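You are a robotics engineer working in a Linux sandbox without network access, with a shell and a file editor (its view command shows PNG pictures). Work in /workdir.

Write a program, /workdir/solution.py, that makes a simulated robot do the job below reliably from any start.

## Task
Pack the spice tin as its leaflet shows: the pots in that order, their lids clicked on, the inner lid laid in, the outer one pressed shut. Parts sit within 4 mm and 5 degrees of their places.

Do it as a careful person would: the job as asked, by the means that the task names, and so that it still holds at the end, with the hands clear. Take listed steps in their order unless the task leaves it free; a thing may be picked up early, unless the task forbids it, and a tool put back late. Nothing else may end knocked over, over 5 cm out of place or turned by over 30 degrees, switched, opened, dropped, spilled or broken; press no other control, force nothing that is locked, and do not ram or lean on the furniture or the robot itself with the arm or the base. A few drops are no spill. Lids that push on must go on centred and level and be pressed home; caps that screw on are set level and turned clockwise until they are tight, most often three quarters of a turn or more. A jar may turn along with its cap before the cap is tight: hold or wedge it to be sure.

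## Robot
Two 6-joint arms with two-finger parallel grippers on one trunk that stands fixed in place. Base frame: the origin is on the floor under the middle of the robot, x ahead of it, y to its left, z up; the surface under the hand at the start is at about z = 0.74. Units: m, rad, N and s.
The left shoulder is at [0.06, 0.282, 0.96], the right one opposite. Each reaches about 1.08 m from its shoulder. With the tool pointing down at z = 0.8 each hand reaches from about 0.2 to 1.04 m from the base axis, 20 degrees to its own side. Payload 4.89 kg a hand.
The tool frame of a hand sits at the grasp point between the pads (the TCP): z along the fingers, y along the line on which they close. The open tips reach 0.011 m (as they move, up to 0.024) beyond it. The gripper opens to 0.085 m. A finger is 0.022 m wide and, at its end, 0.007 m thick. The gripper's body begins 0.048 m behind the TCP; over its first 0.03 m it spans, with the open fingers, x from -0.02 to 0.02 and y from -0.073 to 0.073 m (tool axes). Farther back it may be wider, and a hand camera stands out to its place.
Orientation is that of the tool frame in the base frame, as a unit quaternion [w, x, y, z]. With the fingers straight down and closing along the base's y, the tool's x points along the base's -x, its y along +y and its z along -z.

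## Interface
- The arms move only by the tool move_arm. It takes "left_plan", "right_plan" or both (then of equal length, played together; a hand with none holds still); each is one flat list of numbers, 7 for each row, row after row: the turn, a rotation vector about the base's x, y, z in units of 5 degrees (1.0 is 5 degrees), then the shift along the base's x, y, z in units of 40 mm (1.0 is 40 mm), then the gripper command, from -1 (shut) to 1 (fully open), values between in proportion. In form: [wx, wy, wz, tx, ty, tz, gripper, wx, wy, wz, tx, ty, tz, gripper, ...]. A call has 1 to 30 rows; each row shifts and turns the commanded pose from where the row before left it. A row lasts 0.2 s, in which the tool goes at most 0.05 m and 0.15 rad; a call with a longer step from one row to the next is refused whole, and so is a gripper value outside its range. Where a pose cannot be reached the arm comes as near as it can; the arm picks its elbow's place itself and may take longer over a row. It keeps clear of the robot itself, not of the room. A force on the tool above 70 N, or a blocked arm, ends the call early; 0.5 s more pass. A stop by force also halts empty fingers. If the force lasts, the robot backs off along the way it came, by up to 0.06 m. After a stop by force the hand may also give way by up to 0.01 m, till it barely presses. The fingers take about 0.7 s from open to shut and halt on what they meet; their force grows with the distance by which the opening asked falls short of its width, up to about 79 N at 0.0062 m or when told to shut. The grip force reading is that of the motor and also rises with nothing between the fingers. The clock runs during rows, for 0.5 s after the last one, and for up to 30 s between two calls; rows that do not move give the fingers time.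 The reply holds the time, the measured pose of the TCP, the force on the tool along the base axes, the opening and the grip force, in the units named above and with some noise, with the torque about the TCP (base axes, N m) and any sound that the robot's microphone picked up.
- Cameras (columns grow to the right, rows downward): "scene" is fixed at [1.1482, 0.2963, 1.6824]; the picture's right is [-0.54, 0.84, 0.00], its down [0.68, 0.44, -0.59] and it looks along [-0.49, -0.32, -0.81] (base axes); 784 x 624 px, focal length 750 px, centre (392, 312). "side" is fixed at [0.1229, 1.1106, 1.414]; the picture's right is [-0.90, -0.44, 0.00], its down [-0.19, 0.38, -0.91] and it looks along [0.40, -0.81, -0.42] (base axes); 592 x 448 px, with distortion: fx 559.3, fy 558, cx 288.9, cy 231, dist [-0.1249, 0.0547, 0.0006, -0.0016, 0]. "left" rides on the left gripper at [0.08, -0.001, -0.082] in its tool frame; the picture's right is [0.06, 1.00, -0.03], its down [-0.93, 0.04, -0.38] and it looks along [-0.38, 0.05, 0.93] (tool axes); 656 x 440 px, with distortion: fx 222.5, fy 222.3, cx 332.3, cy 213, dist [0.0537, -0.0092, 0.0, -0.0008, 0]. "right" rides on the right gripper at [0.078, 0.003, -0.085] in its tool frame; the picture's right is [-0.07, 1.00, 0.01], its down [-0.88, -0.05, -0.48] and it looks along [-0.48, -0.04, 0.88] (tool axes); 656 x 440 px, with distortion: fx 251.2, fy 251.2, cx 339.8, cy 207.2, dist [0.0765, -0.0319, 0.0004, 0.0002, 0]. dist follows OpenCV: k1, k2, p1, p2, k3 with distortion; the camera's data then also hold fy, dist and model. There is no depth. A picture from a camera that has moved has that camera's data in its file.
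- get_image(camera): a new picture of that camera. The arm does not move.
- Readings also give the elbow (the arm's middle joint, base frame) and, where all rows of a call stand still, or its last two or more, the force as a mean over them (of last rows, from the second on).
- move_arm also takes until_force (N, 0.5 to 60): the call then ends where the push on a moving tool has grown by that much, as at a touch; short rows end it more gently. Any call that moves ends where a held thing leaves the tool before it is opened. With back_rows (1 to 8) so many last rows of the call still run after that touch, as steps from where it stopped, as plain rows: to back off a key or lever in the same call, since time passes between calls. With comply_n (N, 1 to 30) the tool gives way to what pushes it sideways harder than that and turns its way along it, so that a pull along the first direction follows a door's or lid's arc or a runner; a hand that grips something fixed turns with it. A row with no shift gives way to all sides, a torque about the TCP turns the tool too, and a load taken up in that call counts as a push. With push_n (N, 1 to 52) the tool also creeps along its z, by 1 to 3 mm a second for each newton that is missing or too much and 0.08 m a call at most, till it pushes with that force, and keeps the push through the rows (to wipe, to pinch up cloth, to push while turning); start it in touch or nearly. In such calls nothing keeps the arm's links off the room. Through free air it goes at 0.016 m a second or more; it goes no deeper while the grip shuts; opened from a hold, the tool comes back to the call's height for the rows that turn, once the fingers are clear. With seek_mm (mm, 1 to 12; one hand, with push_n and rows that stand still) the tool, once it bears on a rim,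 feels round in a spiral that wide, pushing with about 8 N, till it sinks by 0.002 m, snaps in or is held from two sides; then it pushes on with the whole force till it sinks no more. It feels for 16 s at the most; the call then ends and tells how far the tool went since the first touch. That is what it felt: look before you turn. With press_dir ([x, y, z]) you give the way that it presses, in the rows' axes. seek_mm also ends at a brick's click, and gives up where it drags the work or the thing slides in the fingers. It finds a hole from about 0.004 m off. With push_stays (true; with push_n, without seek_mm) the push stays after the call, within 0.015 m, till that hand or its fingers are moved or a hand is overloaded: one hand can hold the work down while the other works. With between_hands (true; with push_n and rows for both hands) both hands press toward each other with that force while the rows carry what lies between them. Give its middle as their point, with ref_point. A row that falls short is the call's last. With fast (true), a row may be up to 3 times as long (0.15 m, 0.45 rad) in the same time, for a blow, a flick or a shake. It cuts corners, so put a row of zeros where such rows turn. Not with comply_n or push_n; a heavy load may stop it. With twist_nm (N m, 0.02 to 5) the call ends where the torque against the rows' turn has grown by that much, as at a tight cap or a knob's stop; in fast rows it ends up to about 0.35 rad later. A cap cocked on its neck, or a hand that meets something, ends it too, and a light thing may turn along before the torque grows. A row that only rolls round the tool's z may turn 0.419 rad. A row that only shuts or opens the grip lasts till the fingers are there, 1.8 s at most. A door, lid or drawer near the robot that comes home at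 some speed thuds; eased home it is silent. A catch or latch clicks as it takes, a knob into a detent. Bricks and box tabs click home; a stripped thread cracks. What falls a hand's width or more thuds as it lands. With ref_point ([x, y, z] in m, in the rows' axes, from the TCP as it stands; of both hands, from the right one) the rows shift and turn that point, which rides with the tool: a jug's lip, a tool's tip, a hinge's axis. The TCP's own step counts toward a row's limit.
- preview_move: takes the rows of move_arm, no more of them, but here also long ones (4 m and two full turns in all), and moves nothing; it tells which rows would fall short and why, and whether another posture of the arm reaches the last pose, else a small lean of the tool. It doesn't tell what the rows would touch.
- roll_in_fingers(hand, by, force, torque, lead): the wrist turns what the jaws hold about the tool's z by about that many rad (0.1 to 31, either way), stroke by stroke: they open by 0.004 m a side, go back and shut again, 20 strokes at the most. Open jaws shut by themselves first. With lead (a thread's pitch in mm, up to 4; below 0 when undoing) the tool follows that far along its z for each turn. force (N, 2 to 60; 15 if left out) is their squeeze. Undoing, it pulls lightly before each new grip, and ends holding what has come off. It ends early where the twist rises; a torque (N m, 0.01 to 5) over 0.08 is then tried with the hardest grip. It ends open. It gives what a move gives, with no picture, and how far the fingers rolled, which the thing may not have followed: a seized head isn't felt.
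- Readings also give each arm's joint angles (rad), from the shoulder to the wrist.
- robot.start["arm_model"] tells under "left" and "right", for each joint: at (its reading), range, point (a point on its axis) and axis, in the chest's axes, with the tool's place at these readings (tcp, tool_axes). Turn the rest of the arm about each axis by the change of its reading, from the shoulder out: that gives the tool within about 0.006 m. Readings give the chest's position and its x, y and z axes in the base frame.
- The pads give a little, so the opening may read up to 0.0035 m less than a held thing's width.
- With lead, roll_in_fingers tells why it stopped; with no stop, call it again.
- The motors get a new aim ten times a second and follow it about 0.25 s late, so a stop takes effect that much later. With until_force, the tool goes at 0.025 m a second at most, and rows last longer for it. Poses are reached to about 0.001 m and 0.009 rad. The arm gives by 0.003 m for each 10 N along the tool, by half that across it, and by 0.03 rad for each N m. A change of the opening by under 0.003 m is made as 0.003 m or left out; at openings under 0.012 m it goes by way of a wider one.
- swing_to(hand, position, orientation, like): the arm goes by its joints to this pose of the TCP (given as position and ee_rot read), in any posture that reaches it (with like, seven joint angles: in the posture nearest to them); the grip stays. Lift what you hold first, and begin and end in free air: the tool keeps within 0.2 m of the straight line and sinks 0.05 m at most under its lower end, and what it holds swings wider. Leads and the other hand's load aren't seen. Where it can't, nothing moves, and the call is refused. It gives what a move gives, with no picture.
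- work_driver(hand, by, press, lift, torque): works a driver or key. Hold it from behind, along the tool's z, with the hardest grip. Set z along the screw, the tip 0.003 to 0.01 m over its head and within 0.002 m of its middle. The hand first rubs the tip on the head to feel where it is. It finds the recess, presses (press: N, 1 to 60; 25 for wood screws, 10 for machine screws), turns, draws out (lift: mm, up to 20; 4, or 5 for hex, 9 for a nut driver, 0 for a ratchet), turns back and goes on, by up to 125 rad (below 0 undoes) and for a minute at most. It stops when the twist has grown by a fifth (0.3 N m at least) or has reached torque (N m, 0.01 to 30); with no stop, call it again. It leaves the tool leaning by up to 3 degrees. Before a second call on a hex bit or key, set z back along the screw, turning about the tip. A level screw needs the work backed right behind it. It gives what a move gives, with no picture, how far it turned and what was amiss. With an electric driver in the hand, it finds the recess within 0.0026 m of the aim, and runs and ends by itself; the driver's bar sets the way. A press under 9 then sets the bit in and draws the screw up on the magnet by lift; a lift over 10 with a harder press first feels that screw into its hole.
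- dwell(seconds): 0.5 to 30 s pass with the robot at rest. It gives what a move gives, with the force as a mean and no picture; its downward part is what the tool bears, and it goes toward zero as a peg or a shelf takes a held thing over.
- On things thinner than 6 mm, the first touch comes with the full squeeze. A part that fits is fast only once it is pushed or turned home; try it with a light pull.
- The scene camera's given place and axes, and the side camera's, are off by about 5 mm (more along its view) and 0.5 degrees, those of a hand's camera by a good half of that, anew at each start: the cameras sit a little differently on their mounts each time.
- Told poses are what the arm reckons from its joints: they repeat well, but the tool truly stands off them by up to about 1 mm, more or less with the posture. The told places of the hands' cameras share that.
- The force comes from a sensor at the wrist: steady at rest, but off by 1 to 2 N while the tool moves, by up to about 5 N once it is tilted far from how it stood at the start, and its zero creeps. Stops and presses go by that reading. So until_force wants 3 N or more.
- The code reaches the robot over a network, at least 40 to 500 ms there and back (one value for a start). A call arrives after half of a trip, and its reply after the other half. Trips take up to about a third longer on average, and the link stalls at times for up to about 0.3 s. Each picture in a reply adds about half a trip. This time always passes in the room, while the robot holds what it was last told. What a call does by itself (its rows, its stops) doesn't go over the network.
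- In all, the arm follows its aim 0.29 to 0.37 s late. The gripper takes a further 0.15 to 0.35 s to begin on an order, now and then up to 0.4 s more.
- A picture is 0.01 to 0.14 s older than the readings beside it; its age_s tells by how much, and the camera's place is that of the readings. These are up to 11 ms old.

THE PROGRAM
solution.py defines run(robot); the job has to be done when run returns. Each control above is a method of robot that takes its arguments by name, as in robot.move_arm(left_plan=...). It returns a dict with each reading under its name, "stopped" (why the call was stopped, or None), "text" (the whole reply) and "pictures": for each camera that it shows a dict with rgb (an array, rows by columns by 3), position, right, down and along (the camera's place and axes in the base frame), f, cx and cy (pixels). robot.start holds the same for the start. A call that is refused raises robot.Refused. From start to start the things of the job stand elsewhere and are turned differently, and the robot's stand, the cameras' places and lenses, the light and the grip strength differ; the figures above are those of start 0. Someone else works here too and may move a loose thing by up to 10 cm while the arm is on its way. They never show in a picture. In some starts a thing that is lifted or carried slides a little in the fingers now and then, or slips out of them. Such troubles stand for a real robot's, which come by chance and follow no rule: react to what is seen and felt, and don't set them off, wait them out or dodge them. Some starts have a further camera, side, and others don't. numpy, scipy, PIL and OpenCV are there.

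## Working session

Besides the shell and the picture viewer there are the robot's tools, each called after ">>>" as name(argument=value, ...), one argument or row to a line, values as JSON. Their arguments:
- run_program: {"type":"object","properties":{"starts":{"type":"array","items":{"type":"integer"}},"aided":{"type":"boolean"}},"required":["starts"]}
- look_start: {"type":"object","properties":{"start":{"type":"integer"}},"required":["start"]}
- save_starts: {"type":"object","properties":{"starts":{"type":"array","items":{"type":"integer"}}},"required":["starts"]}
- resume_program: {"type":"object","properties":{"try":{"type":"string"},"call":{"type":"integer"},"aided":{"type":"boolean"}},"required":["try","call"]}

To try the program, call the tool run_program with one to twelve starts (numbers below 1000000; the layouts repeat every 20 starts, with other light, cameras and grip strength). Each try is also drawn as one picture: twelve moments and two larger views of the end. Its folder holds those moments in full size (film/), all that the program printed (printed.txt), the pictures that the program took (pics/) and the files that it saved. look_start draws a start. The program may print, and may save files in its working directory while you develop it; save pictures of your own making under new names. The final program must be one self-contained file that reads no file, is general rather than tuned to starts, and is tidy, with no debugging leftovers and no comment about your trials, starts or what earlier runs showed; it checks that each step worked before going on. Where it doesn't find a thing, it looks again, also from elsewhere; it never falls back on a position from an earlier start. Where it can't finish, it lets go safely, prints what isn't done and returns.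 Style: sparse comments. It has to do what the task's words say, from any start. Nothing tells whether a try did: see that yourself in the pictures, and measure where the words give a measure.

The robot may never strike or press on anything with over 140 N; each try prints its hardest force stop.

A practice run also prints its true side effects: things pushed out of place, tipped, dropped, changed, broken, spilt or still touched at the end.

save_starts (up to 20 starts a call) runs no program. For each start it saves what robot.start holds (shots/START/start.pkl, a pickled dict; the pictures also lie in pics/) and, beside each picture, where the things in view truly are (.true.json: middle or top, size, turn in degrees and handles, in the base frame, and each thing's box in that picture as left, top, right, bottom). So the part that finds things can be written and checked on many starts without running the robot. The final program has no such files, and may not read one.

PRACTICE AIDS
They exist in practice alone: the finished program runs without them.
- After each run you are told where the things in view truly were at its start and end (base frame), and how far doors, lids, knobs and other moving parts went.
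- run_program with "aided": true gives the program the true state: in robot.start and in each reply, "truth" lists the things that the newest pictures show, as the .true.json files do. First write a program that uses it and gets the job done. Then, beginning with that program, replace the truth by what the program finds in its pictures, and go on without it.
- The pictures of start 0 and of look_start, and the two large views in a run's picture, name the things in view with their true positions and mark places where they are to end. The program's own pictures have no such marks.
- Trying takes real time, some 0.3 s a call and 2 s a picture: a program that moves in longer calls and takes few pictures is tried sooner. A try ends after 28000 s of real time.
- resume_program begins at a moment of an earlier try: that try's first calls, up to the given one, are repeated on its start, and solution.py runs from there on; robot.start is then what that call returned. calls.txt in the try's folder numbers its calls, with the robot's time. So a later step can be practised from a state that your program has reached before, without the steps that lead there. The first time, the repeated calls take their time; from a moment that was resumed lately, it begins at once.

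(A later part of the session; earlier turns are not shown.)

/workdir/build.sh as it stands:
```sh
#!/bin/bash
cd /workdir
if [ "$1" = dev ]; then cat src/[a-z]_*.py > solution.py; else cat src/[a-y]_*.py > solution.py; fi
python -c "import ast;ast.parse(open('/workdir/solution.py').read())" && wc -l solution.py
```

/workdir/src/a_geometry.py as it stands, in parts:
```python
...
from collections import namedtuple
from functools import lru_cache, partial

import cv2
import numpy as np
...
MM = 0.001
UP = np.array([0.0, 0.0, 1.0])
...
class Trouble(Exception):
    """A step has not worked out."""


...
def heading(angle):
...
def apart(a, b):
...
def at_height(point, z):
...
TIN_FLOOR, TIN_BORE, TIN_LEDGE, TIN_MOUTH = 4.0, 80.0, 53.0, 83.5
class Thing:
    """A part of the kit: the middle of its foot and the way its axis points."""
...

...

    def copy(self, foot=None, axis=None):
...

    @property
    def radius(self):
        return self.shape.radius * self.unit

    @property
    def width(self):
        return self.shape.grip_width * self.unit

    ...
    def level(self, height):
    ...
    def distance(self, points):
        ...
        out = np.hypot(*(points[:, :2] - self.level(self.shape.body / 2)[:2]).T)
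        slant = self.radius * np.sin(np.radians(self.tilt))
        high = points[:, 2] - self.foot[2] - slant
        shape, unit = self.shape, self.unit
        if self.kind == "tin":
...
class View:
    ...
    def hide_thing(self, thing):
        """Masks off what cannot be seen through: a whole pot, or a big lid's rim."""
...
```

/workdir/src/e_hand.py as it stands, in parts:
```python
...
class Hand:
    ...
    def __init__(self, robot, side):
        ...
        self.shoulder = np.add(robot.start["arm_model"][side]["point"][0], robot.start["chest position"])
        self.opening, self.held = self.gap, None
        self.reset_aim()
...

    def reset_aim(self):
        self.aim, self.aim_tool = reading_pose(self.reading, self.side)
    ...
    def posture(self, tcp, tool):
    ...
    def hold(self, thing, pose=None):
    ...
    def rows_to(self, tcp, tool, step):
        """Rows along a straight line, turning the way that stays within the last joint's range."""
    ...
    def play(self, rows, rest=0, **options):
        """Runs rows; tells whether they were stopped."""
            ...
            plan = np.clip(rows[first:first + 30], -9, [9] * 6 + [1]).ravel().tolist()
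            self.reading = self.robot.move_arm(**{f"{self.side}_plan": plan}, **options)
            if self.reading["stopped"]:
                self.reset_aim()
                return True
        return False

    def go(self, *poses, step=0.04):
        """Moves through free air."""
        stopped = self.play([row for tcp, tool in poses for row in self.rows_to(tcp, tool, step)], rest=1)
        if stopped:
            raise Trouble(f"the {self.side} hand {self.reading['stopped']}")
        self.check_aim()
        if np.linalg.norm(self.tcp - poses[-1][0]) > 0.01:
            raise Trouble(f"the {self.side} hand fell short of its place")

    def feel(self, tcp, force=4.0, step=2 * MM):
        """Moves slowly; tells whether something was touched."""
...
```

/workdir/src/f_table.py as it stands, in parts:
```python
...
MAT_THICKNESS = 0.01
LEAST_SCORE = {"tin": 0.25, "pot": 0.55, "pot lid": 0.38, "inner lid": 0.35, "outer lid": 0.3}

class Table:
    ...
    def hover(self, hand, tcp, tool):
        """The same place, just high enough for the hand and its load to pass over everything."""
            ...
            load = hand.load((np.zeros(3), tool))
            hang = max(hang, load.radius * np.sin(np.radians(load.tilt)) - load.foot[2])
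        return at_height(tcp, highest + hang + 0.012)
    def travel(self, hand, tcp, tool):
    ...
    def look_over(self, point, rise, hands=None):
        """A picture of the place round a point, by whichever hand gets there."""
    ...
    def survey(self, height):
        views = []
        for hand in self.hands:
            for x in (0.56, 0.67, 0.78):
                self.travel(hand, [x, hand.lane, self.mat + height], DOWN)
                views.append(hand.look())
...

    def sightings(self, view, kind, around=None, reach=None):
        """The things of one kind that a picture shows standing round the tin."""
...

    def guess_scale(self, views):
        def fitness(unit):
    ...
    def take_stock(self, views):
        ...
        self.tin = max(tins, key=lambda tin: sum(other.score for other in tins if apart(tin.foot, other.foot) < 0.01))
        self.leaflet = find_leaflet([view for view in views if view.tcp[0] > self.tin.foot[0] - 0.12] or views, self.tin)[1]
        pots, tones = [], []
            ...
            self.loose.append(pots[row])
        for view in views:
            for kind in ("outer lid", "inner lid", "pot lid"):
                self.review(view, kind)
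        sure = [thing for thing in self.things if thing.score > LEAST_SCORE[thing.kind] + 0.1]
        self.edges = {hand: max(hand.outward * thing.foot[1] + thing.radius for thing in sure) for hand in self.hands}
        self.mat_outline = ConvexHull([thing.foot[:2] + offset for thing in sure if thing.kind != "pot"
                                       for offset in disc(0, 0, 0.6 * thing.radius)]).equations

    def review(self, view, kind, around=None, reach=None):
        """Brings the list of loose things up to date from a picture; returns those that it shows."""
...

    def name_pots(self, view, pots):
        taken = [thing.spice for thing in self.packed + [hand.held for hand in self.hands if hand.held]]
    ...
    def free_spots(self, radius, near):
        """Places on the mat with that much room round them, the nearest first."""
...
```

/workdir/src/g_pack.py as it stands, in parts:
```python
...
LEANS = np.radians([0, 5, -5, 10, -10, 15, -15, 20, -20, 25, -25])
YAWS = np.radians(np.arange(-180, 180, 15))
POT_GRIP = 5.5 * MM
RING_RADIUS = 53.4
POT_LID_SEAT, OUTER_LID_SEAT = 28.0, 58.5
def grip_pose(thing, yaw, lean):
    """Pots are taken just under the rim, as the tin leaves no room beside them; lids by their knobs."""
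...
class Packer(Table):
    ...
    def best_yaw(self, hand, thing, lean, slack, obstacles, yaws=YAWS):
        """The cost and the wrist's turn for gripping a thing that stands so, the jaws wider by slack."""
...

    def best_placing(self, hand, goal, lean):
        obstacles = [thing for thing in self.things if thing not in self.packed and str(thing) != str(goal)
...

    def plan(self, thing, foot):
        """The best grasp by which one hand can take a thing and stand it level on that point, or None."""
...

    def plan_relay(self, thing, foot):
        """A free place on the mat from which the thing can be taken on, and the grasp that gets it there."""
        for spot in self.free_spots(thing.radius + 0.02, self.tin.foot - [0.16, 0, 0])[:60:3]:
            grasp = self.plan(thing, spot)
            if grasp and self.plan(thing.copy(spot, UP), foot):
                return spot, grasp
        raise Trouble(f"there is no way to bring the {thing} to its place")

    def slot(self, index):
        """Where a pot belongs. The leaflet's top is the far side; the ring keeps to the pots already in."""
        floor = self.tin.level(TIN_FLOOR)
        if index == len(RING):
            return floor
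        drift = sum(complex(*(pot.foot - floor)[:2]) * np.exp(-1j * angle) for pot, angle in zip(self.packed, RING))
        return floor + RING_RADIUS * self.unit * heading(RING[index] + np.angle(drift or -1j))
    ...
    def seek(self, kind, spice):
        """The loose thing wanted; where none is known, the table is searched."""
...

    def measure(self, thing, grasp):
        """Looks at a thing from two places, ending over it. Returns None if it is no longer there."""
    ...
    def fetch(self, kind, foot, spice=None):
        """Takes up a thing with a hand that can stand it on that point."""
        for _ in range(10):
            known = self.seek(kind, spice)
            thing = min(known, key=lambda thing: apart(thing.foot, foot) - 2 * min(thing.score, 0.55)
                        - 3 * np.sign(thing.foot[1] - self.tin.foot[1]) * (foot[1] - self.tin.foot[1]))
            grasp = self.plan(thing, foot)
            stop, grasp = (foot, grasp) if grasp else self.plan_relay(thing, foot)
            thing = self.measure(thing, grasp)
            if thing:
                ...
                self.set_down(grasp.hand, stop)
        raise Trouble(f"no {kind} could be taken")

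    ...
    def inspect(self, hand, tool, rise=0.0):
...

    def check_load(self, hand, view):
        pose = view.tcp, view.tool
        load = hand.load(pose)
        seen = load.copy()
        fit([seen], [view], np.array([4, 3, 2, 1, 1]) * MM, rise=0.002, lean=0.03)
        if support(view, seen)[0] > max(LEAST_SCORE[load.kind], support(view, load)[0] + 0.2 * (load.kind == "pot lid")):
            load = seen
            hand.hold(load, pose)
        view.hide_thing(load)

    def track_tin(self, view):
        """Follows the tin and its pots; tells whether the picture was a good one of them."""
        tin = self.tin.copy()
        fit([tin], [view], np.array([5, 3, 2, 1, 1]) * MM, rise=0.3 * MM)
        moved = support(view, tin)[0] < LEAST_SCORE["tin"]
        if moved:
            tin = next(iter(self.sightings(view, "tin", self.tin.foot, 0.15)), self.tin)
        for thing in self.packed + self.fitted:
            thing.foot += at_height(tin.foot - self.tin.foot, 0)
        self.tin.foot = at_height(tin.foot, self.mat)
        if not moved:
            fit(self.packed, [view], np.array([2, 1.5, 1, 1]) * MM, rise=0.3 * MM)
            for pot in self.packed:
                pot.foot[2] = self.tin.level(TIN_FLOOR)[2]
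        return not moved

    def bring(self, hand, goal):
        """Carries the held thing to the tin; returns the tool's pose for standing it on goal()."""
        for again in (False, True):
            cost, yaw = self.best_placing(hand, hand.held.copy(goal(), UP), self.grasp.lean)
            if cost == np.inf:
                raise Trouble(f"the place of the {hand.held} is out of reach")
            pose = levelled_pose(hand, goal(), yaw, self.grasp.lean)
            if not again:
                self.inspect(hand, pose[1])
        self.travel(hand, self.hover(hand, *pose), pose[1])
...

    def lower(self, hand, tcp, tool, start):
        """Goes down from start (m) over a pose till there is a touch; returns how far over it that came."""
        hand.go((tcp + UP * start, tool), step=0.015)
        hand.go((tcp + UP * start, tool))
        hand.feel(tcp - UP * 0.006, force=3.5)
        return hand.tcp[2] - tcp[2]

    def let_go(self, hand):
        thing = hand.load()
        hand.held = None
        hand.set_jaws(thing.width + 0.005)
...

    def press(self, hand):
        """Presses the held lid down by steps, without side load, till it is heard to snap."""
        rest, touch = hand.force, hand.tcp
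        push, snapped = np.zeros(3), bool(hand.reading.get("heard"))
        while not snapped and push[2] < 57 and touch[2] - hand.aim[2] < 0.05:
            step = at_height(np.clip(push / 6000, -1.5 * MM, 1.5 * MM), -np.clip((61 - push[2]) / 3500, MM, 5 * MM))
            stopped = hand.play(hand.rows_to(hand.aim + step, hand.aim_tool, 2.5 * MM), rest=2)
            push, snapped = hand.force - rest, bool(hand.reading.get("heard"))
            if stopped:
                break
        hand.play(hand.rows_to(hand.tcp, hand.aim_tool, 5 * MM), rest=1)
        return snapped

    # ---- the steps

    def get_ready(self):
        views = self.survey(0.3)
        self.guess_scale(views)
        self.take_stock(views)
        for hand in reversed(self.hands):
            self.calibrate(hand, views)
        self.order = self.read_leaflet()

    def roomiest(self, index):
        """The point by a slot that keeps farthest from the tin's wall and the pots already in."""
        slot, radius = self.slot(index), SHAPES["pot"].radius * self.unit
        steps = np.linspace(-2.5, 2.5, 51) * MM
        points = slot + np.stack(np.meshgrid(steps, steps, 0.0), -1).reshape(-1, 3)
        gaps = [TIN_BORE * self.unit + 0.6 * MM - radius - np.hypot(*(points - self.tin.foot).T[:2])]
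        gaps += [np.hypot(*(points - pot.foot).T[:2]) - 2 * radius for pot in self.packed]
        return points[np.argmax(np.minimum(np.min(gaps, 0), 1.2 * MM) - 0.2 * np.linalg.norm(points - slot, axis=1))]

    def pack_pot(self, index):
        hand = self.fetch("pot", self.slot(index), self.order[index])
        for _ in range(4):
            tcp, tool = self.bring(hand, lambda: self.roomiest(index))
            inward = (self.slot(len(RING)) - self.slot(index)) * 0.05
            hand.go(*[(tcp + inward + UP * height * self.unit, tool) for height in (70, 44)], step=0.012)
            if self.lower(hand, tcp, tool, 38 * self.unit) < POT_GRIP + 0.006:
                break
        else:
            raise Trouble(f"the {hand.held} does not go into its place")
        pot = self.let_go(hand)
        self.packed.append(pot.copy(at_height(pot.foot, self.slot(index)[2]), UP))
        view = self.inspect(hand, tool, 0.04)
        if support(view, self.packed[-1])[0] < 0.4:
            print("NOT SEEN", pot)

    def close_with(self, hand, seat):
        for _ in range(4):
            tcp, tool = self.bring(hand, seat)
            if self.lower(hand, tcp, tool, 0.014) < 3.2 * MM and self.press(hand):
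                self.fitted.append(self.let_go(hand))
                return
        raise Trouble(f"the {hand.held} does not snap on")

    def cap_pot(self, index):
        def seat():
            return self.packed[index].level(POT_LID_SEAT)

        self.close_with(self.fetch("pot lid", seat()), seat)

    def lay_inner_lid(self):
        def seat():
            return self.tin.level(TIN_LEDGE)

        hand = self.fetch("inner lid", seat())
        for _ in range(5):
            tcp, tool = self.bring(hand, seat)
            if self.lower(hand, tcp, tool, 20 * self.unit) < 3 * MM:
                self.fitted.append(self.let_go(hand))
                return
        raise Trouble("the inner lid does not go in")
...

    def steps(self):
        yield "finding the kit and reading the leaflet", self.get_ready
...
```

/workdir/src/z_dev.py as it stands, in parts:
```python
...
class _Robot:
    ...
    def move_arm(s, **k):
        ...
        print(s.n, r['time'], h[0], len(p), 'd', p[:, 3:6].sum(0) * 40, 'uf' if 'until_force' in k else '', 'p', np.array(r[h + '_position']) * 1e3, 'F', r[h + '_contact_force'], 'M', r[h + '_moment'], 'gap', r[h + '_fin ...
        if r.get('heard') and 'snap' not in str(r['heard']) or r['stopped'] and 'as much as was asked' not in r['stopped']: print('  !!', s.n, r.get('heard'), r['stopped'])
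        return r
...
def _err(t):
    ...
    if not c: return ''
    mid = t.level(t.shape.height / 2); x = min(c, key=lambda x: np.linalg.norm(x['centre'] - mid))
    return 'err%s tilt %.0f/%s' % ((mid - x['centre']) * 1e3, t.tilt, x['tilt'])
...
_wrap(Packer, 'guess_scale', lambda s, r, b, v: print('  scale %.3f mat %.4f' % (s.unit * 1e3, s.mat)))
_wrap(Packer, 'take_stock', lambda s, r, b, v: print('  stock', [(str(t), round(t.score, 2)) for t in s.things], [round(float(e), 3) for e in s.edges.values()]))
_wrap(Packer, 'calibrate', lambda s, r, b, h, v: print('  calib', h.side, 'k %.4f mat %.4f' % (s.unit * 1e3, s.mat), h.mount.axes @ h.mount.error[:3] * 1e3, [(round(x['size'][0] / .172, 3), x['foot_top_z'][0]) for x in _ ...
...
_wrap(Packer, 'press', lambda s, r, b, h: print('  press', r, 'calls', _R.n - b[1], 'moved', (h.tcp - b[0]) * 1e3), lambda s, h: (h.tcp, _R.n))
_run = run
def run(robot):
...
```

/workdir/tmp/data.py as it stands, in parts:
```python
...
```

View /workdir/tmp/a.png

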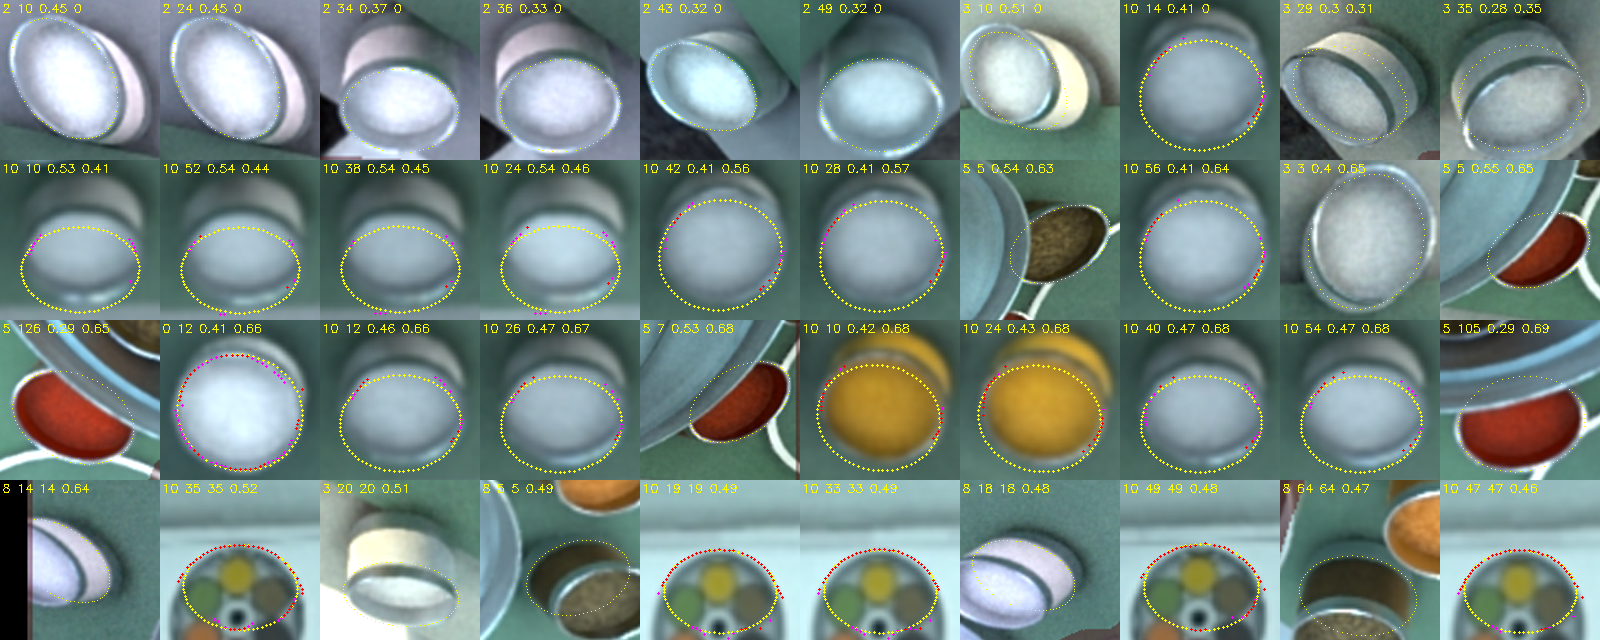

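```bash
cd /workdir && cat > tmp/sub.py <<'E'
def sub(f,a,b):
    f='/workdir/src/'+f; s=open(f).read(); assert s.count(a)==1,(f,a,s.count(a)); open(f,'w').write(s.replace(a,b))
def between(f,a,z,b):
    f='/workdir/src/'+f; s=open(f).read(); assert s.count(a)==1,(f,a,s.count(a)); i=s.index(a); j=s.index(z,i+len(a)) if z else len(s); open(f,'w').write(s[:i]+b+s[j:])
E
python - <<'E'
exec(open('/workdir/tmp/sub.py').read())
sub('a_geometry.py','from functools import lru_cache, partial\n','from functools import lru_cache, partial\nfrom itertools import chain, product\n')
sub('a_geometry.py','''    """A step has not worked out."""
''','''    """A step has not worked out."""
''')
sub('a_geometry.py','''    @property
    def frame(self):''','''    @property
    def slant(self):
        """How far the edge of the foot rises over its middle."""
        return self.radius * np.hypot(*self.axis[:2])

    @property
    def frame(self):''')
sub('a_geometry.py','''        slant = self.radius * np.sin(np.radians(self.tilt))
        high = points[:, 2] - self.foot[2] - slant
''','''        high = points[:, 2] - self.foot[2] - self.slant
''')
# hand
sub('e_hand.py','self.opening, self.held = self.gap, None','self.opening, self.held, self.lost = self.gap, None, None')
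sub('e_hand.py','''    def reset_aim(self):''','''    @property
    def heard_snap(self):
        return any(word in str(self.reading.get("heard")) for word in ("snap", "click"))

    def reset_aim(self):''')
between('e_hand.py','''            self.reading = self.robot.move_arm(''','''    def go(self''','''            try:
                self.reading = self.robot.move_arm(**{f"{self.side}_plan": plan}, **options)
            except self.robot.Refused as refusal:
                self.reset_aim()
                raise Trouble(f"a move was refused: {refusal}")
            stopped = self.reading["stopped"] or ""
            if self.held and (self.gap < self.held.width - 0.008 or "left the tool" in stopped):
                self.reset_aim()
                self.held, self.lost = None, self.load()
                raise Trouble(f"the {self.lost} slipped out of the fingers")
            if stopped:
                self.reset_aim()
                return True
        return False

''')
# table
sub('f_table.py','''LEAST_SCORE = {"tin": 0.25, "pot": 0.55, "pot lid": 0.38, "inner lid": 0.35, "outer lid": 0.3}''',
'''LEAST_SCORE = {"tin": 0.25, "pot": 0.55, "pot lid": 0.38, "capped pot": 0.45, "inner lid": 0.35, "outer lid": 0.3}''')
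sub('f_table.py','hang = max(hang, load.radius * np.sin(np.radians(load.tilt)) - load.foot[2])','hang = max(hang, load.slant - load.foot[2])')
between('f_table.py','    def sightings(self','    def guess_scale','''    def sweep(self, *first):
        """Closer pictures of these points and then of the whole mat, each taken when it is asked for."""
        places = [self.tin.foot + [x, y, 0] for y in (0.0, -0.2, 0.2, -0.35, 0.35) for x in (-0.19, 0.03)]
        for rise, place in chain(product((0.12, 0.04), first), product((0.12, 0.04), places)):
            view = self.look_over(place, rise)
            if view:
                yield view

    def has_room(self, thing):
        """Whether a loose thing could be there: before the leaflet, and beside or upon the tin and its contents."""
        if self.leaflet and self.leaflet.distance(thing.foot[None])[0] < 0:
            return False
        if thing.kind == "tin" or not self.tin:
            return True
        inside = apart(thing.foot, self.tin.foot) + thing.radius < self.tin.radius + 0.005
        for other in self.packed + self.fitted + [self.tin] * (not inside):
            distance = apart(thing.foot, other.foot) / (thing.radius + other.radius)
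            alike = other.kind == thing.kind or other.kind == "capped pot" and "pot" in thing.kind
            below = thing.foot[2] + thing.slant < other.level(other.shape.body - 6)[2]
            if distance < 0.8 and below or distance < 0.25 and alike:
                return False
        return True

    def sightings(self, view, kind, around=None, reach=None):
        """The loose things of one kind that a picture shows round a point, at about its height."""
        like = Thing(kind, at_height(view.tcp, self.mat) if around is None else around, self.unit)
        found = []
        for score, thing in spot(view, like, reach or view.place[2] - self.mat, 10 if "pot" in kind else 3):
            if score > LEAST_SCORE[kind] and self.has_room(thing) and all(
                    apart(thing.foot, other.foot) > 1.6 * thing.radius for other in found):
                thing.score = score
                found.append(thing)
        return found

''')
between('f_table.py','        self.leaflet = find_leaflet([view for view in views if','        for view in views:\n            for kind in ("outer lid"','''        facing = [view for view in views if view.tcp[0] > self.tin.foot[0] - 0.12]
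        self.leaflet = find_leaflet(facing or views, self.tin)[1]
        self.loose = self.find_pots(views)
''')
between('f_table.py','        self.edges = {hand: max(hand.outward * thing.foot[1]','        self.mat_outline = ConvexHull','''        for hand in self.hands:
            self.edges[hand] = max(self.edges[hand], *[hand.outward * thing.foot[1] + thing.radius for thing in sure])
''')
sub('f_table.py','''    def review(self, view, kind''','''    def find_pots(self, views):
        """All seven pots, told apart by their colours; more pictures are taken till none is missing."""
        pots, tones = [], []
        for count, view in enumerate(chain(views, self.sweep()), 1):
            for pot in self.sightings(view, "pot"):
                if all(apart(pot.foot, other.foot) > 1.3 * pot.radius for other in pots):
                    pots.append(pot)
                    tones.append([])
                same = np.argmin([apart(pot.foot, other.foot) for other in pots])
                pots[same] = max(pot, pots[same], key=lambda pot: pot.score)
                tones[same].append(spice_tone(view, pot))
            if count >= len(views) and len(pots) >= len(SPICES):
                costs = np.array([np.sum((np.median(seen, 0) - tone(list(SPICES.values()))) ** 2, 1) + 0.02 / len(seen)
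                                  for seen in tones])
                rows, columns = linear_sum_assignment(costs)
                if costs[rows, columns].max() < 0.15:
                    for row, column in zip(rows, columns):
                        pots[row].spice = list(SPICES)[column]
                        self.tones[pots[row].spice] = np.median(tones[row], 0)
                    return [pots[row] for row in rows]
        raise Trouble("not all the pots were found")

    def review(self, view, kind''')
sub('f_table.py','''    def name_pots(self''','''    def search(self, like, *first):
        """Looks till one more thing like this is known, on the table or in the tin."""
        def known():
            return sum(str(thing) == str(like) for thing in self.loose)

        before = known()
        for view in self.sweep(*first):
            self.review(view, like.kind)
            if known() == before and support(view, self.tin)[1] > 0.5:
                for height in (TIN_FLOOR, 22, 38, TIN_LEDGE, 66):
                    self.review(view, like.kind, self.tin.level(height), self.tin.radius + like.radius / 2)
                    if known() > before:
                        break
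            if known() > before:
                return
        raise Trouble(f"the {like} was not found")

    def name_pots(self''')

between('g_pack.py','    def best_placing(self','    def plan(self','''    def best_placing(self, hand, goal, lean, slack=0.006):
        obstacles = self.loose + self.fitted + [self.tin] + [
            pot for pot in self.packed if pot.kind == "capped pot" and pot is not goal]
        offset = goal.foot - self.tin.foot
        radial = np.arctan2(offset[1], offset[0]) if apart(offset, (0, 0)) > 0.02 else 0.0
        obstacles = [thing for thing in obstacles if str(thing) != str(goal)]
        return self.best_yaw(hand, goal, lean, slack, obstacles, YAWS + radial)

''')
between('g_pack.py','''    def plan_relay(self''','    def slot(self','''    def plan_relay(self, thing, foot):
        """Where to bring a thing first, its place or a free one from which it can be taken on, and by what grasp."""
        for _ in range(4):
            grasp = self.plan(thing, foot)
            if grasp:
                return foot, grasp
            for spot in self.free_spots(thing.radius + 0.02, (self.tin.foot[0] - 0.16, 0.0))[:80:4]:
                grasp = self.plan(thing, spot)
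                if grasp and self.plan(thing.copy(spot, UP), foot):
                    return spot, grasp
            self.edges[min(self.hands, key=lambda hand: apart(hand.shoulder, thing.foot))] += 0.02
        raise Trouble(f"there is no way to bring the {thing} to its place")

''')
between('g_pack.py','''        drift = sum(complex''','    def measure(self','''        turned = np.angle(1j * sum(complex(*(pot.foot - floor)[:2]) * np.exp(-1j * angle)
                                   for pot, angle in zip(self.packed, RING)) or 1)
        turned -= np.clip(turned, -0.015, 0.015)
        return floor + RING_RADIUS * self.unit * heading(RING[index] - np.pi / 2 + turned)

    # ---- taking

''')
between('g_pack.py','''            known = self.seek(kind, spice)''','''            thing = self.measure(thing, grasp)''','''            if not any(str(thing) == str(like) for thing in self.loose):
                self.search(like)
            thing = min((thing for thing in self.loose if str(thing) == str(like)), key=remoteness)
            stop, grasp = self.plan_relay(thing, foot)
''')
sub('g_pack.py','''on that point."""
        for _ in range(10):''','''on that point."""
        def remoteness(thing):
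            same_side = np.sign(thing.foot[1] - self.tin.foot[1]) * (foot[1] - self.tin.foot[1])
            in_the_way = apart(thing.foot, self.tin.foot) < self.tin.radius
            return apart(thing.foot, foot) - 2 * min(thing.score, 0.55) - 3 * same_side - in_the_way

        like = Thing(kind, foot, self.unit, spice=spice)
        for _ in range(10):''')
sub('g_pack.py','raise Trouble(f"no {kind} could be taken")','raise Trouble(f"the {like} could not be taken")')
between('g_pack.py','''    def check_load(self''','    def bring(self','''    def check_load(self, hand, view):
        """Sees how the held thing sits in the fingers; of a pot's lid they hide too much for that."""
        pose = view.tcp, view.tool
        load = hand.load(pose)
        if load.kind != "pot lid":
            fit([load], [view], np.array([4, 3, 2, 1, 1]) * MM, rise=0.002, lean=0.03)
            if support(view, load)[0] > max(LEAST_SCORE[load.kind], support(view, hand.load(pose))[0]):
                hand.hold(load, pose)
        view.hide_thing(hand.load(pose))

    def track_tin(self, view):
        """Follows the tin and its pots; tells whether the picture was a good one of them."""
        tin = self.tin.copy()
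        fit([tin], [view], np.array([5, 3, 2, 1, 1]) * MM, rise=0.3 * MM)
        moved = support(view, tin)[0] < LEAST_SCORE["tin"]
        if moved:
            tin = next(iter(self.sightings(view, "tin", self.tin.foot, 0.15)), self.tin)
        for thing in self.packed + self.fitted:
            thing.foot += at_height(tin.foot - self.tin.foot, 0)
        self.tin.foot = at_height(tin.foot, self.mat)
        if not moved and not self.fitted:
            for pot in self.packed:
                self.track_pot(view, pot)
        return not moved

    def track_pot(self, view, pot):
        seen = pot.copy()
        fit([seen], [view], np.array([2, 1.5, 1, 1]) * MM, rise=0.3 * MM)
        score, share = support(view, seen)
        if score < LEAST_SCORE[pot.kind] and share > 0.6:
            score, seen = max([(score, seen)] + spot(view, pot, pot.radius, 3, rise=0.0), key=lambda pair: pair[0])
        if score > 0.7 * LEAST_SCORE[pot.kind] and share > 0.3:
            pot.foot = at_height(seen.foot, self.tin.level(TIN_FLOOR)[2])

''')
between('g_pack.py','''    def lower(self''','    def let_go(self','''    def lower(self, hand, tcp, tool, start):
        """Comes in clear of the tin's ledge and feels down from start (m); returns how far short it touched."""
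        inward = at_height(self.tin.foot - hand.load((tcp, tool)).foot, 0) * 0.05
        hand.go(*[(tcp + inward + UP * (start + more), tool) for more in (0.032, 0.004)], step=0.012)
        for _ in range(2):
            hand.go((tcp + UP * start, tool))
        hand.feel(tcp - UP * 0.006, force=3.5)
        return hand.tcp[2] - tcp[2]

''')
between('g_pack.py','''    def press(self''','    # ---- the steps','''    def press(self, hand):
        """Presses the held lid down by steps till it is heard to snap, then eases off."""
        def bear(down):
            # Under load the arm gives outward as well as upward.
            aside = np.clip((touch - hand.tcp) / 2 + (hand.force - rest) / 8000, -MM, MM) - 0.14 * down * outward
            return hand.play(hand.rows_to(hand.aim + at_height(aside, -down), hand.aim_tool, 1.8 * MM), rest=2)

        rest, touch, snapped = hand.force, hand.tcp, hand.heard_snap
        outward = heading(hand.posture(hand.aim, hand.aim_tool).bearing)
        while not snapped and (hand.force - rest)[2] < 57 and touch[2] - hand.aim[2] < 0.05:
            stopped = bear(np.clip((61 - (hand.force - rest)[2]) / 3500, MM, 5 * MM))
            snapped = hand.heard_snap
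            if stopped:
                break
        while hand.tcp[2] - hand.aim[2] > MM:
            bear(max(hand.aim[2] - hand.tcp[2] - 0.5 * MM, -7 * MM))
        return snapped

    def slide(self, pot, foot):
        """Draws a pot over the tin's floor, the fingertips laid on it."""
        gap = 34 * self.unit
        for lean in LEANS:
            cost, yaw, hand = min(((*self.best_placing(hand, pot, lean, gap - pot.width), hand) for hand in self.hands),
                                  key=lambda option: option[0] + (option[2] is not self.grasp.hand))
            if cost < np.inf:
                tcp, tool = grip_pose(pot, yaw, lean)
                hand.opening = gap
                self.travel(hand, self.hover(hand, tcp, tool), tool)
                hand.go((tcp + UP * 0.018, tool), step=0.015)
                hand.feel(tcp - UP * 0.008)
                start = hand.aim - UP * 2 * MM
                for place in (start, start + at_height(foot - pot.foot, 0), start + at_height(foot - pot.foot, 0.008)):
                    hand.play(hand.rows_to(place, tool, MM), rest=1)
                return

    def straighten(self):
        """Looks into the tin and slides any pot that stands off its place back there; returns the last picture."""
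        hand, tool = self.grasp.hand, self.grasp.hand.aim_tool
        for tolerance in np.linspace(2.2, 3.6, 10) * MM:
            view = self.inspect(hand, tool, 0.04)
            misses = [apart(pot.foot, self.slot(index)) for index, pot in enumerate(self.packed)]
            worst = int(np.argmax(misses))
            if misses[worst] < tolerance:
                break
            self.slide(self.packed[worst], self.slot(worst))
        return view

''')
between('g_pack.py','''    def pack_pot(self''','    def steps(self','''    def pack_pot(self, index):
        if len(self.packed) == index:
            hand = self.fetch("pot", self.slot(index), self.order[index])
            if all(self.lower(hand, *self.bring(hand, partial(self.roomiest, index)), 38 * self.unit) > POT_GRIP + 0.006
                   for _ in range(3)):
                raise Trouble(f"the {hand.held} does not go into its place")
            pot = self.let_go(hand)
            self.packed.append(pot.copy(at_height(pot.foot, self.slot(index)[2]), UP))
        if rating(self.straighten(), self.packed[index]) < 0.4:
            raise Trouble(f"the {self.packed.pop()} is not seen in its place")

    def snap_on(self, hand, seat):
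        if not any(self.lower(hand, *self.bring(hand, seat), 9 * self.unit) < 3.2 * MM and self.press(hand)
                   for _ in range(3)):
            raise Trouble(f"the {hand.held} does not snap on")

    def cap_pot(self, index):
        pot = self.packed[index]
        if pot.kind == "pot":
            hand = self.fetch("pot lid", pot.level(POT_LID_SEAT))
            self.snap_on(hand, partial(pot.level, POT_LID_SEAT))
            astray = at_height(self.slot(index) - hand.load().foot, 0)
            hand.play(hand.rows_to(hand.aim + astray, hand.aim_tool, MM), rest=1)
            self.packed[index] = Thing("capped pot", at_height(hand.load().foot, pot.foot[2]), self.unit, spice=pot.spice)
            self.let_go(hand)
        self.straighten()

    def lay_inner_lid(self):
        seat = partial(self.tin.level, TIN_LEDGE)
        hand = self.fetch("inner lid", seat())
        if all(self.lower(hand, *self.bring(hand, seat), 20 * self.unit) > 3 * MM for _ in range(4)):
            raise Trouble("the inner lid does not go in")
        self.check_lid(hand, self.let_go(hand), seat())

    def shut_tin(self):
        seat = partial(self.tin.level, OUTER_LID_SEAT)
        hand = self.fetch("outer lid", seat())
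        self.snap_on(hand, seat)
        self.check_lid(hand, self.let_go(hand), seat())

    def check_lid(self, hand, lid, seat):
        """Makes sure that a big lid lies level on its seat."""
        for rise in (0.06, 0.12, 0.02):
            view, seen = self.look_over(lid.foot, rise, [hand] + self.hands), lid.copy()
            fit([seen], [view], np.array([4, 3, 2, 1, 1]) * MM, rise=0.004, lean=0.05)
            if support(view, seen)[0] > LEAST_SCORE[lid.kind] and abs(seen.foot[2] - seat[2]) < 4 * MM and seen.tilt < 4:
                self.fitted.append(seen)
                return
        raise Trouble(f"the {lid} is not seen in its place")

    def free_hands(self):
        for hand in self.hands:
            if hand.held:
                self.set_down(hand, hand.tcp)
            if hand.lost:
                lost, hand.lost = hand.lost, None
                self.search(lost, at_height(lost.foot, self.mat), self.tin.foot)

''')
sub('z_dev.py',"""        if r.get('heard') and""","""        if r.get('heard') and""")
sub('z_dev.py',"_run = run","""_wrap(Packer, 'slide', lambda s, r, b, p, f: print('  SLIDE', _R.n, p, (f - p.foot)[:2] * 1e3))
_wrap(Packer, 'set_down', lambda s, r, b, h, n: print('  SETDOWN', _R.n, s.loose[-1], s.loose[-1].foot * 1e3))
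_wrap(Packer, 'search', lambda s, r, b, t, *a: print('  SEARCH', t, b, _R.n, s.loose[-1], s.loose[-1].foot * 1e3, _err(s.loose[-1])), lambda s, *a: _R.n)
_wrap(Packer, 'check_lid', lambda s, r, b, h, l, seat: print('  lid', _R.n, (s.fitted[-1].foot - seat) * 1e3, 'tilt %.1f' % s.fitted[-1].tilt))
_run = run""")
sub('z_dev.py',"round(t.score, 2)","round(float(t.score), 2)")
sub('z_dev.py',"    mid = t.level(t.shape.height / 2);","    mid = t.level(16.7 if t.spice else t.shape.height / 2);")
E
./build.sh dev; grep -h "^  lower" runs/011_start*/dev.txt | awk '{print $4}' | tr '\n' ' '; for s in 0 3 5 8; do tail -n 9 runs/011_start$s/dev.txt | cut -c1-150|head -5; done
```

```text
1415 solution.py
0.4 5.0 6.5 5.3 5.1 7.0 7.3 1.0 0.7 -0.2 -0.1 -0.2 17.3 17.0 16.9 16.6 -0.7 0.3 0.2 1.9 0.0 5.7 6.6 4.1 5.0 5.1 6.6 0.9 0.6 0.8 0.9 1.0 0.6 -0.3 7.1 7.0 4.1 5.0 5.1 7.6 2.9 0.3 0.5 0.6 0.7 3.2 1.1 -0.6 1.9 -0.1 7.1 6.8 6.0 6.2 6.5 7.0 0.7 0.9 0.8 1.2 0.8 0.8 1.1 0.2 2.2 -0.3 6.4 6.1 5.7 5.7 6.5 7.5 1.0 0.8 0.4 0.4 0.9 1.1 1.5 -0.3 1.9   measure 439 outer lid right lean 0 yaw 0 [ 789.5 -248.7  749.5] 
  took gap-w 0.3 F 78.4 dz 0.1
  load 447 sup 0.06 change [-0.7 -0.3 -0.6] [0.2 0.4] before  after 
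  tin 447 True moved [0.6 0.8] sup 0.40 0.43 err[ 0.2 -0.1 -0.1] pots 2.9/14 3.0/9 1.6/41 4.0/37 4.6/65 4.3/81 1.9/24
  lower 451 over 1.9 off [ 0.3 -0.1]
  measure 388 outer lid right lean 0 yaw -15 [ 738.2 -380.   750.8] 
  took gap-w -0.0 F 69.6 dz -0.1
  load 396 sup 0.15 change [-0.3  0.3 -0.1] [-0.2 -0.3] before  after 
  tin 396 True moved [0.5 0.9] sup 0.26 0.41 err[0.6 0.5 0.7] ti pots 1.5/52 1.4/61 1.0/54 2.2/50 2.5/76 4.6/44 1.9/31
  lower 400 over 1.9 off [-0.6 -0.1]
  measure 382 outer lid right lean 0 yaw 0 [ 654.5 -325.4  740. ] 
  took gap-w 0.2 F 29.6 dz 0.2
  load 390 sup 0.39 change [ 0.7 -0.4 -0.3] [-0.1 -0. ] before  after 
  tin 390 True moved [0.1 0.6] sup 0.39 0.47 err[ 0.1 -0.2 -0.4] pots 1.3/50 1.4/42 1.4/52 2.7/71 2.2/94 0.8/83 2.9/29
  lower 394 over 2.2 off [ 0.1 -0.2]
  load 385 sup 0.26 change [-0.   0.7 -0.3] [0.2 0.3] before  after 
  tin 385 False moved [0. 0.] sup 0.27 0.59 err[-0.1  0.  -0.1] pots 0.6/62 0.2/34 0.7/54 1.1/52 1.3/27 0.8/53 1.6/40
  load 387 sup 0.54 change [0. 0. 0.] [0. 0.] before  after 
  tin 387 True moved [ 0.1 -0. ] sup 0.42 0.49 err[-0.  -0.  -0.1] pots 0.5/55 0.5/60 0.6/65 1.5/63 1.1/40 0.4/56 1.5/51
  lower 391 over 1.9 off [ 0.2 -0.1]
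```

```bash
cd /workdir && python - <<'E'
exec(open('/workdir/tmp/sub.py').read())
between('g_pack.py','''        while hand.tcp[2] - hand.aim[2] > MM:''','''        return snapped''','''        while hand.aim[2] < min(hand.tcp[2], touch[2]) - MM:
            bear(max(hand.aim[2] - hand.tcp[2] - 0.5 * MM, -7 * MM))
''')
between('g_pack.py','''        for rise in (0.06, 0.12, 0.02):''','''    def free_hands''','''        seen = lid
        for rise in (0.06, 0.1, 0.03):
            view = self.look_over(seat, rise, [hand] + self.hands)
            seen = next(iter(self.sightings(view, lid.kind, seat, 0.06)), seen)
            if seen is not lid and apart(seen.foot, seat) < 4 * MM and seen.foot[2] - seat[2] < 4 * MM and seen.tilt < 4:
                self.fitted.append(seen)
                return
        if seen is not lid:
            self.loose.append(seen)
            raise Trouble(f"the {lid} lies askew")
        print(f"The {lid} was felt to go home, but could not be made out afterwards.")
        self.fitted.append(lid)

''')
E
./build.sh dev; grep -A8 "lid onto pot [167]" runs/011_start3/dev.txt | cut -c1-150
cat > tmp/plantest.py <<'E'
exec(open('/workdir/tmp/dev.py').read())
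def setup(s):
    P=Packer(Fake(s)); T={}
    for f in glob.glob(f'/workdir/shots/{s}/pics/*.true.json'):
        X=json.load(open(f)); X=X if isinstance(X,list) else X.get('things',X)
        for t in X: T[t['name'],tuple(t['centre'])]=t
    T=list(T.values()); tin=[t for t in T if 'spice tin' in t['name']][0]
    P.unit=tin['size'][0]/172; P.mat=tin['foot_top_z'][0]
    th=true_things(T,P.unit); P.tin=[t for t in th if t.kind=='tin'][0]; P.loose=[t for t in th if t.kind!='tin']
    inner=[t for t in th if t.kind=='inner lid'][0]
    P.loose.append(Thing('outer lid',2*P.tin.foot-inner.foot+[0.01,0,0],P.unit))
    P.leaflet=Leaflet([P.tin.foot[0]+0.16,P.tin.foot[1]-0.1,P.mat,0,1.05,0.41])
    for h in P.hands: P.edges[h]=max(P.edges[h],*[h.outward*t.foot[1]+t.radius for t in P.things])
    P.mat_outline=ConvexHull([t.foot[:2]+o for t in P.things if t.kind!='pot' for o in disc(0,0,0.6*t.radius)]).equations
    return P
if __name__=='__main__':
  for s in map(int,sys.argv[1:]):
    P=setup(s); out=[]; t0=time.time(); e0=dict(P.edges)
    def do(t,foot):
        try:
            stop,g=P.plan_relay(t,foot); out.append('%s%d%s'%(g.hand.side[0],round(np.degrees(g.lean)),'' if stop is foot else 'R'))
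        except Trouble: out.append('FAIL')
        P.loose.remove(t)
    for i,t in enumerate([t for t in P.loose if t.kind=='pot']):
        f=P.slot(i); do(t,f); P.packed.append(t.copy(f))
    out.append('|')
    for i in range(len(P.packed)):
        f=P.packed[i].level(28); L=[t for t in P.loose if t.kind=='pot lid']
        if L: do(min(L,key=lambda t:apart(t.foot,f)-3*np.sign(t.foot[1]-P.tin.foot[1])*(f[1]-P.tin.foot[1])),f)
        P.packed[i]=Thing('capped pot',P.packed[i].foot,P.unit,spice=P.packed[i].spice)
    out.append('|')
    for k,z in(('inner lid',53),('outer lid',58.5)):
        t=[t for t in P.loose if t.kind==k][0]; do(t,P.tin.level(z)); P.fitted.append(t.copy(P.tin.level(z)))
    print(s,*out,'%.0fs'%(time.time()-t0),[round(float(P.edges[h]-e0[h]),2) for h in e0],flush=True)
E
export OMP_NUM_THREADS=1 OPENBLAS_NUM_THREADS=1; (python tmp/plantest.py {0..9} > tmp/p1.txt & python tmp/plantest.py {10..19} > tmp/p2.txt; wait); cat tmp/p1.txt tmp/p2.txt
```

```text
1420 solution.py
== clicking the lid onto pot 1 call 206 t 356.6
  measure 210 pot lid right lean 0 yaw 0 [ 783.3 -240.5  750.9] err[0.3 0.5 1.1] tilt 0/0
  took gap-w -0.1 F 69.6 dz 0.1
  load 218 sup 0.29 change [ 1.3  0.5 -1.7] [ 0.8 -0.2] before err[ 0.3  0.7 -0.3] tilt 0/0 after err[-0.   2.2  1.5] tilt 1/0
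  tin 218 True moved [-0.1 -0.5] sup 0.56 0.53 err[0.4 0.3 0.7] ti pots 0.8/81 1.5/90 0.9/90 1.5/81 1.2/72 1.5/73 1.8/49
  lower 222 over 2.9 off [ 0.  -0.2]
  press True calls 4 moved [ 0.8  0.8 -1.3]
== clicking the lid onto pot 2 call 228 t 391.0
  measure 233 pot lid left lean 0 yaw -15 [555.3 120.1 749.7] err[ 0.3  0.1 -0.1] tilt 0/0
--
== clicking the lid onto pot 6 call 321 t 554.9
  measure 325 pot lid right lean 0 yaw -15 [ 535.5 -369.   749.9] err[0.5 1.  0.1] tilt 0/0
  took gap-w -0.1 F 69.5 dz -0.2
  load 333 sup 0.29 change [ 1.7  0.3 -2.4] [0.7 0.2] before err[-0.3  0.9 -0.5] tilt 0/0 after err[0.2 2.7 1.9] tilt 1/0
  tin 333 True moved [0.4 0.3] sup 0.70 0.53 err[0.5 0.4 0.7] ti pots 2.0/83 1.8/88 0.9/85 1.9/71 2.3/82 2.8/88 2.0/45
  lower 337 over 3.2 off [-0.2  0. ]
  press True calls 4 moved [ 1.4  0.2 -1.6]
== clicking the lid onto pot 7 call 343 t 593.3
  measure 347 pot lid right lean 5 yaw -15 [ 519.7 -465.1  750.2] err[0.7 0.9 0.5] tilt 0/0
  took gap-w -0.1 F 69.9 dz -0.1
  load 355 sup 0.45 change [0. 0. 0.] [0. 0.] before err[ 0.3 -0.1  0.6] tilt 0/0 after err[ 0.3 -0.1  0.6] tilt 0/0
  tin 355 True moved [-0.  0.] sup 0.62 0.51 err[0.5 0.4 0.7] ti pots 2.0/71 1.5/79 1.0/78 1.9/88 2.4/80 3.2/55 2.2/57
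  lower 359 over 1.1 off [0.7 0.2]
  press True calls 3 moved [-0.5 -1.1 -1.4]
== laying the inner lid in call 364 t 628.6
  measure 369 inner lid left lean 0 yaw 0 [727.3 196.6 749.8] err[ 0.3 -0.4 -0.1] tilt 0/0
0 l0 r0 r0 r0 l0 l0 l0 | r0 r0 l0 l0 r0 r-15 l10 | l0 r0 2s [0.0, 0.0]
1 r5 r5 l5 l5 l5 r5 r0 | r0 l0 l0 l-5 r0 r0 r10 | l0 r0 3s [0.0, 0.0]
2 r0 r0 r0 r0 r0 r0 r0 | r0 r0 l0 l0 r0 r0 l15 | l0 r0 2s [0.0, 0.0]
3 l5 r5 r5 r0 r0 r0 r0 | r0 r0 l0 l0 r0 r5 l20 | l0 r0 2s [0.0, 0.0]
4 l0 l0 l0 l0 l0 l0 r0 | l0 r0 l0 l0 r0 r-15 l5 | l0 r0 2s [0.0, 0.0]
5 l5 r5 r5 r5 r5 l5 l0 | r0 r0 l0 l0 r0 r10 l15 | l0 r0 2s [0.0, 0.0]
6 l5 r0 r0 r0 l0 r0 r0 | r0 l0 l0 l-15 r0 r0 r5 | l0 r0 2s [0.0, 0.0]
7 r5 r5 r5 r5 r-5 r5 r0 | r0 r0 l0 l-15 r0 r0 r0 | l0 r0 2s [0.0, 0.0]
8 r0 r5 r5 r20 l0 r0 r0 | r0 r5 l10 l-10 r0 r0 r0 | l10 r0 2s [0.0, 0.0]
9 l5 r5 l5 r5 l5 r5 l0 | r0 r0 l0 l0 r0 r-15 l10 | l0 r0 2s [0.0, 0.0]
10 l10 l10 l5 l5 l-5 r0 l0 | r10 l10 l0 l0 r0 r0 r15 | l0 r10 2s [0.0, 0.0]
11 l0 l0 l0 r0 l0 l0 r0 | r0 l0 l0 l-15 r0 r0 r15 | l0 r0 2s [0.0, 0.0]
12 r0 l0 l0 r0 r0 r0 r0 | r0 l0 l0 l-15 r0 r0 r0 | l0 r0 2s [0.0, 0.0]
13 l10 l10 r5 l5 r5 r5 r0 | r0 r5 l0 l-10 r0 r0 r10 | l0 r0 2s [0.0, 0.0]
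14 l0 r0 r0 r0 l0 r0 r0 | r0 r0 l0 l-5 r0 r0 l15 | l0 r0 2s [0.0, 0.0]
15 r5 r10 r5 r5 r-5 l5 r0 | r0 r0 l0 l-15 r0 r0 r5 | l0 r0 2s [0.0, 0.0]
16 r0 r5 r0 l0 r0 l0 r0 | r0 r0 l0 l-10 r0 r0 r0 | l0 r0 2s [0.0, 0.0]
17 r5 l5 l5 r5 r5 l5 l0 | l0 l0 l0 l10 r0 r0 r15 | l0 r0 2s [0.0, 0.0]
18 l10 l10 r5 l5 l-5 l5 l0 | r0 l0 l0 l0 r0 r-15 l5 | l0 r0 2s [0.0, 0.0]
19 r0 r0 l0 r0 l0 l0 r0 | r0 r0 l0 l0 r0 r0 l15 | l0 r0 2s [0.0, 0.0]
```

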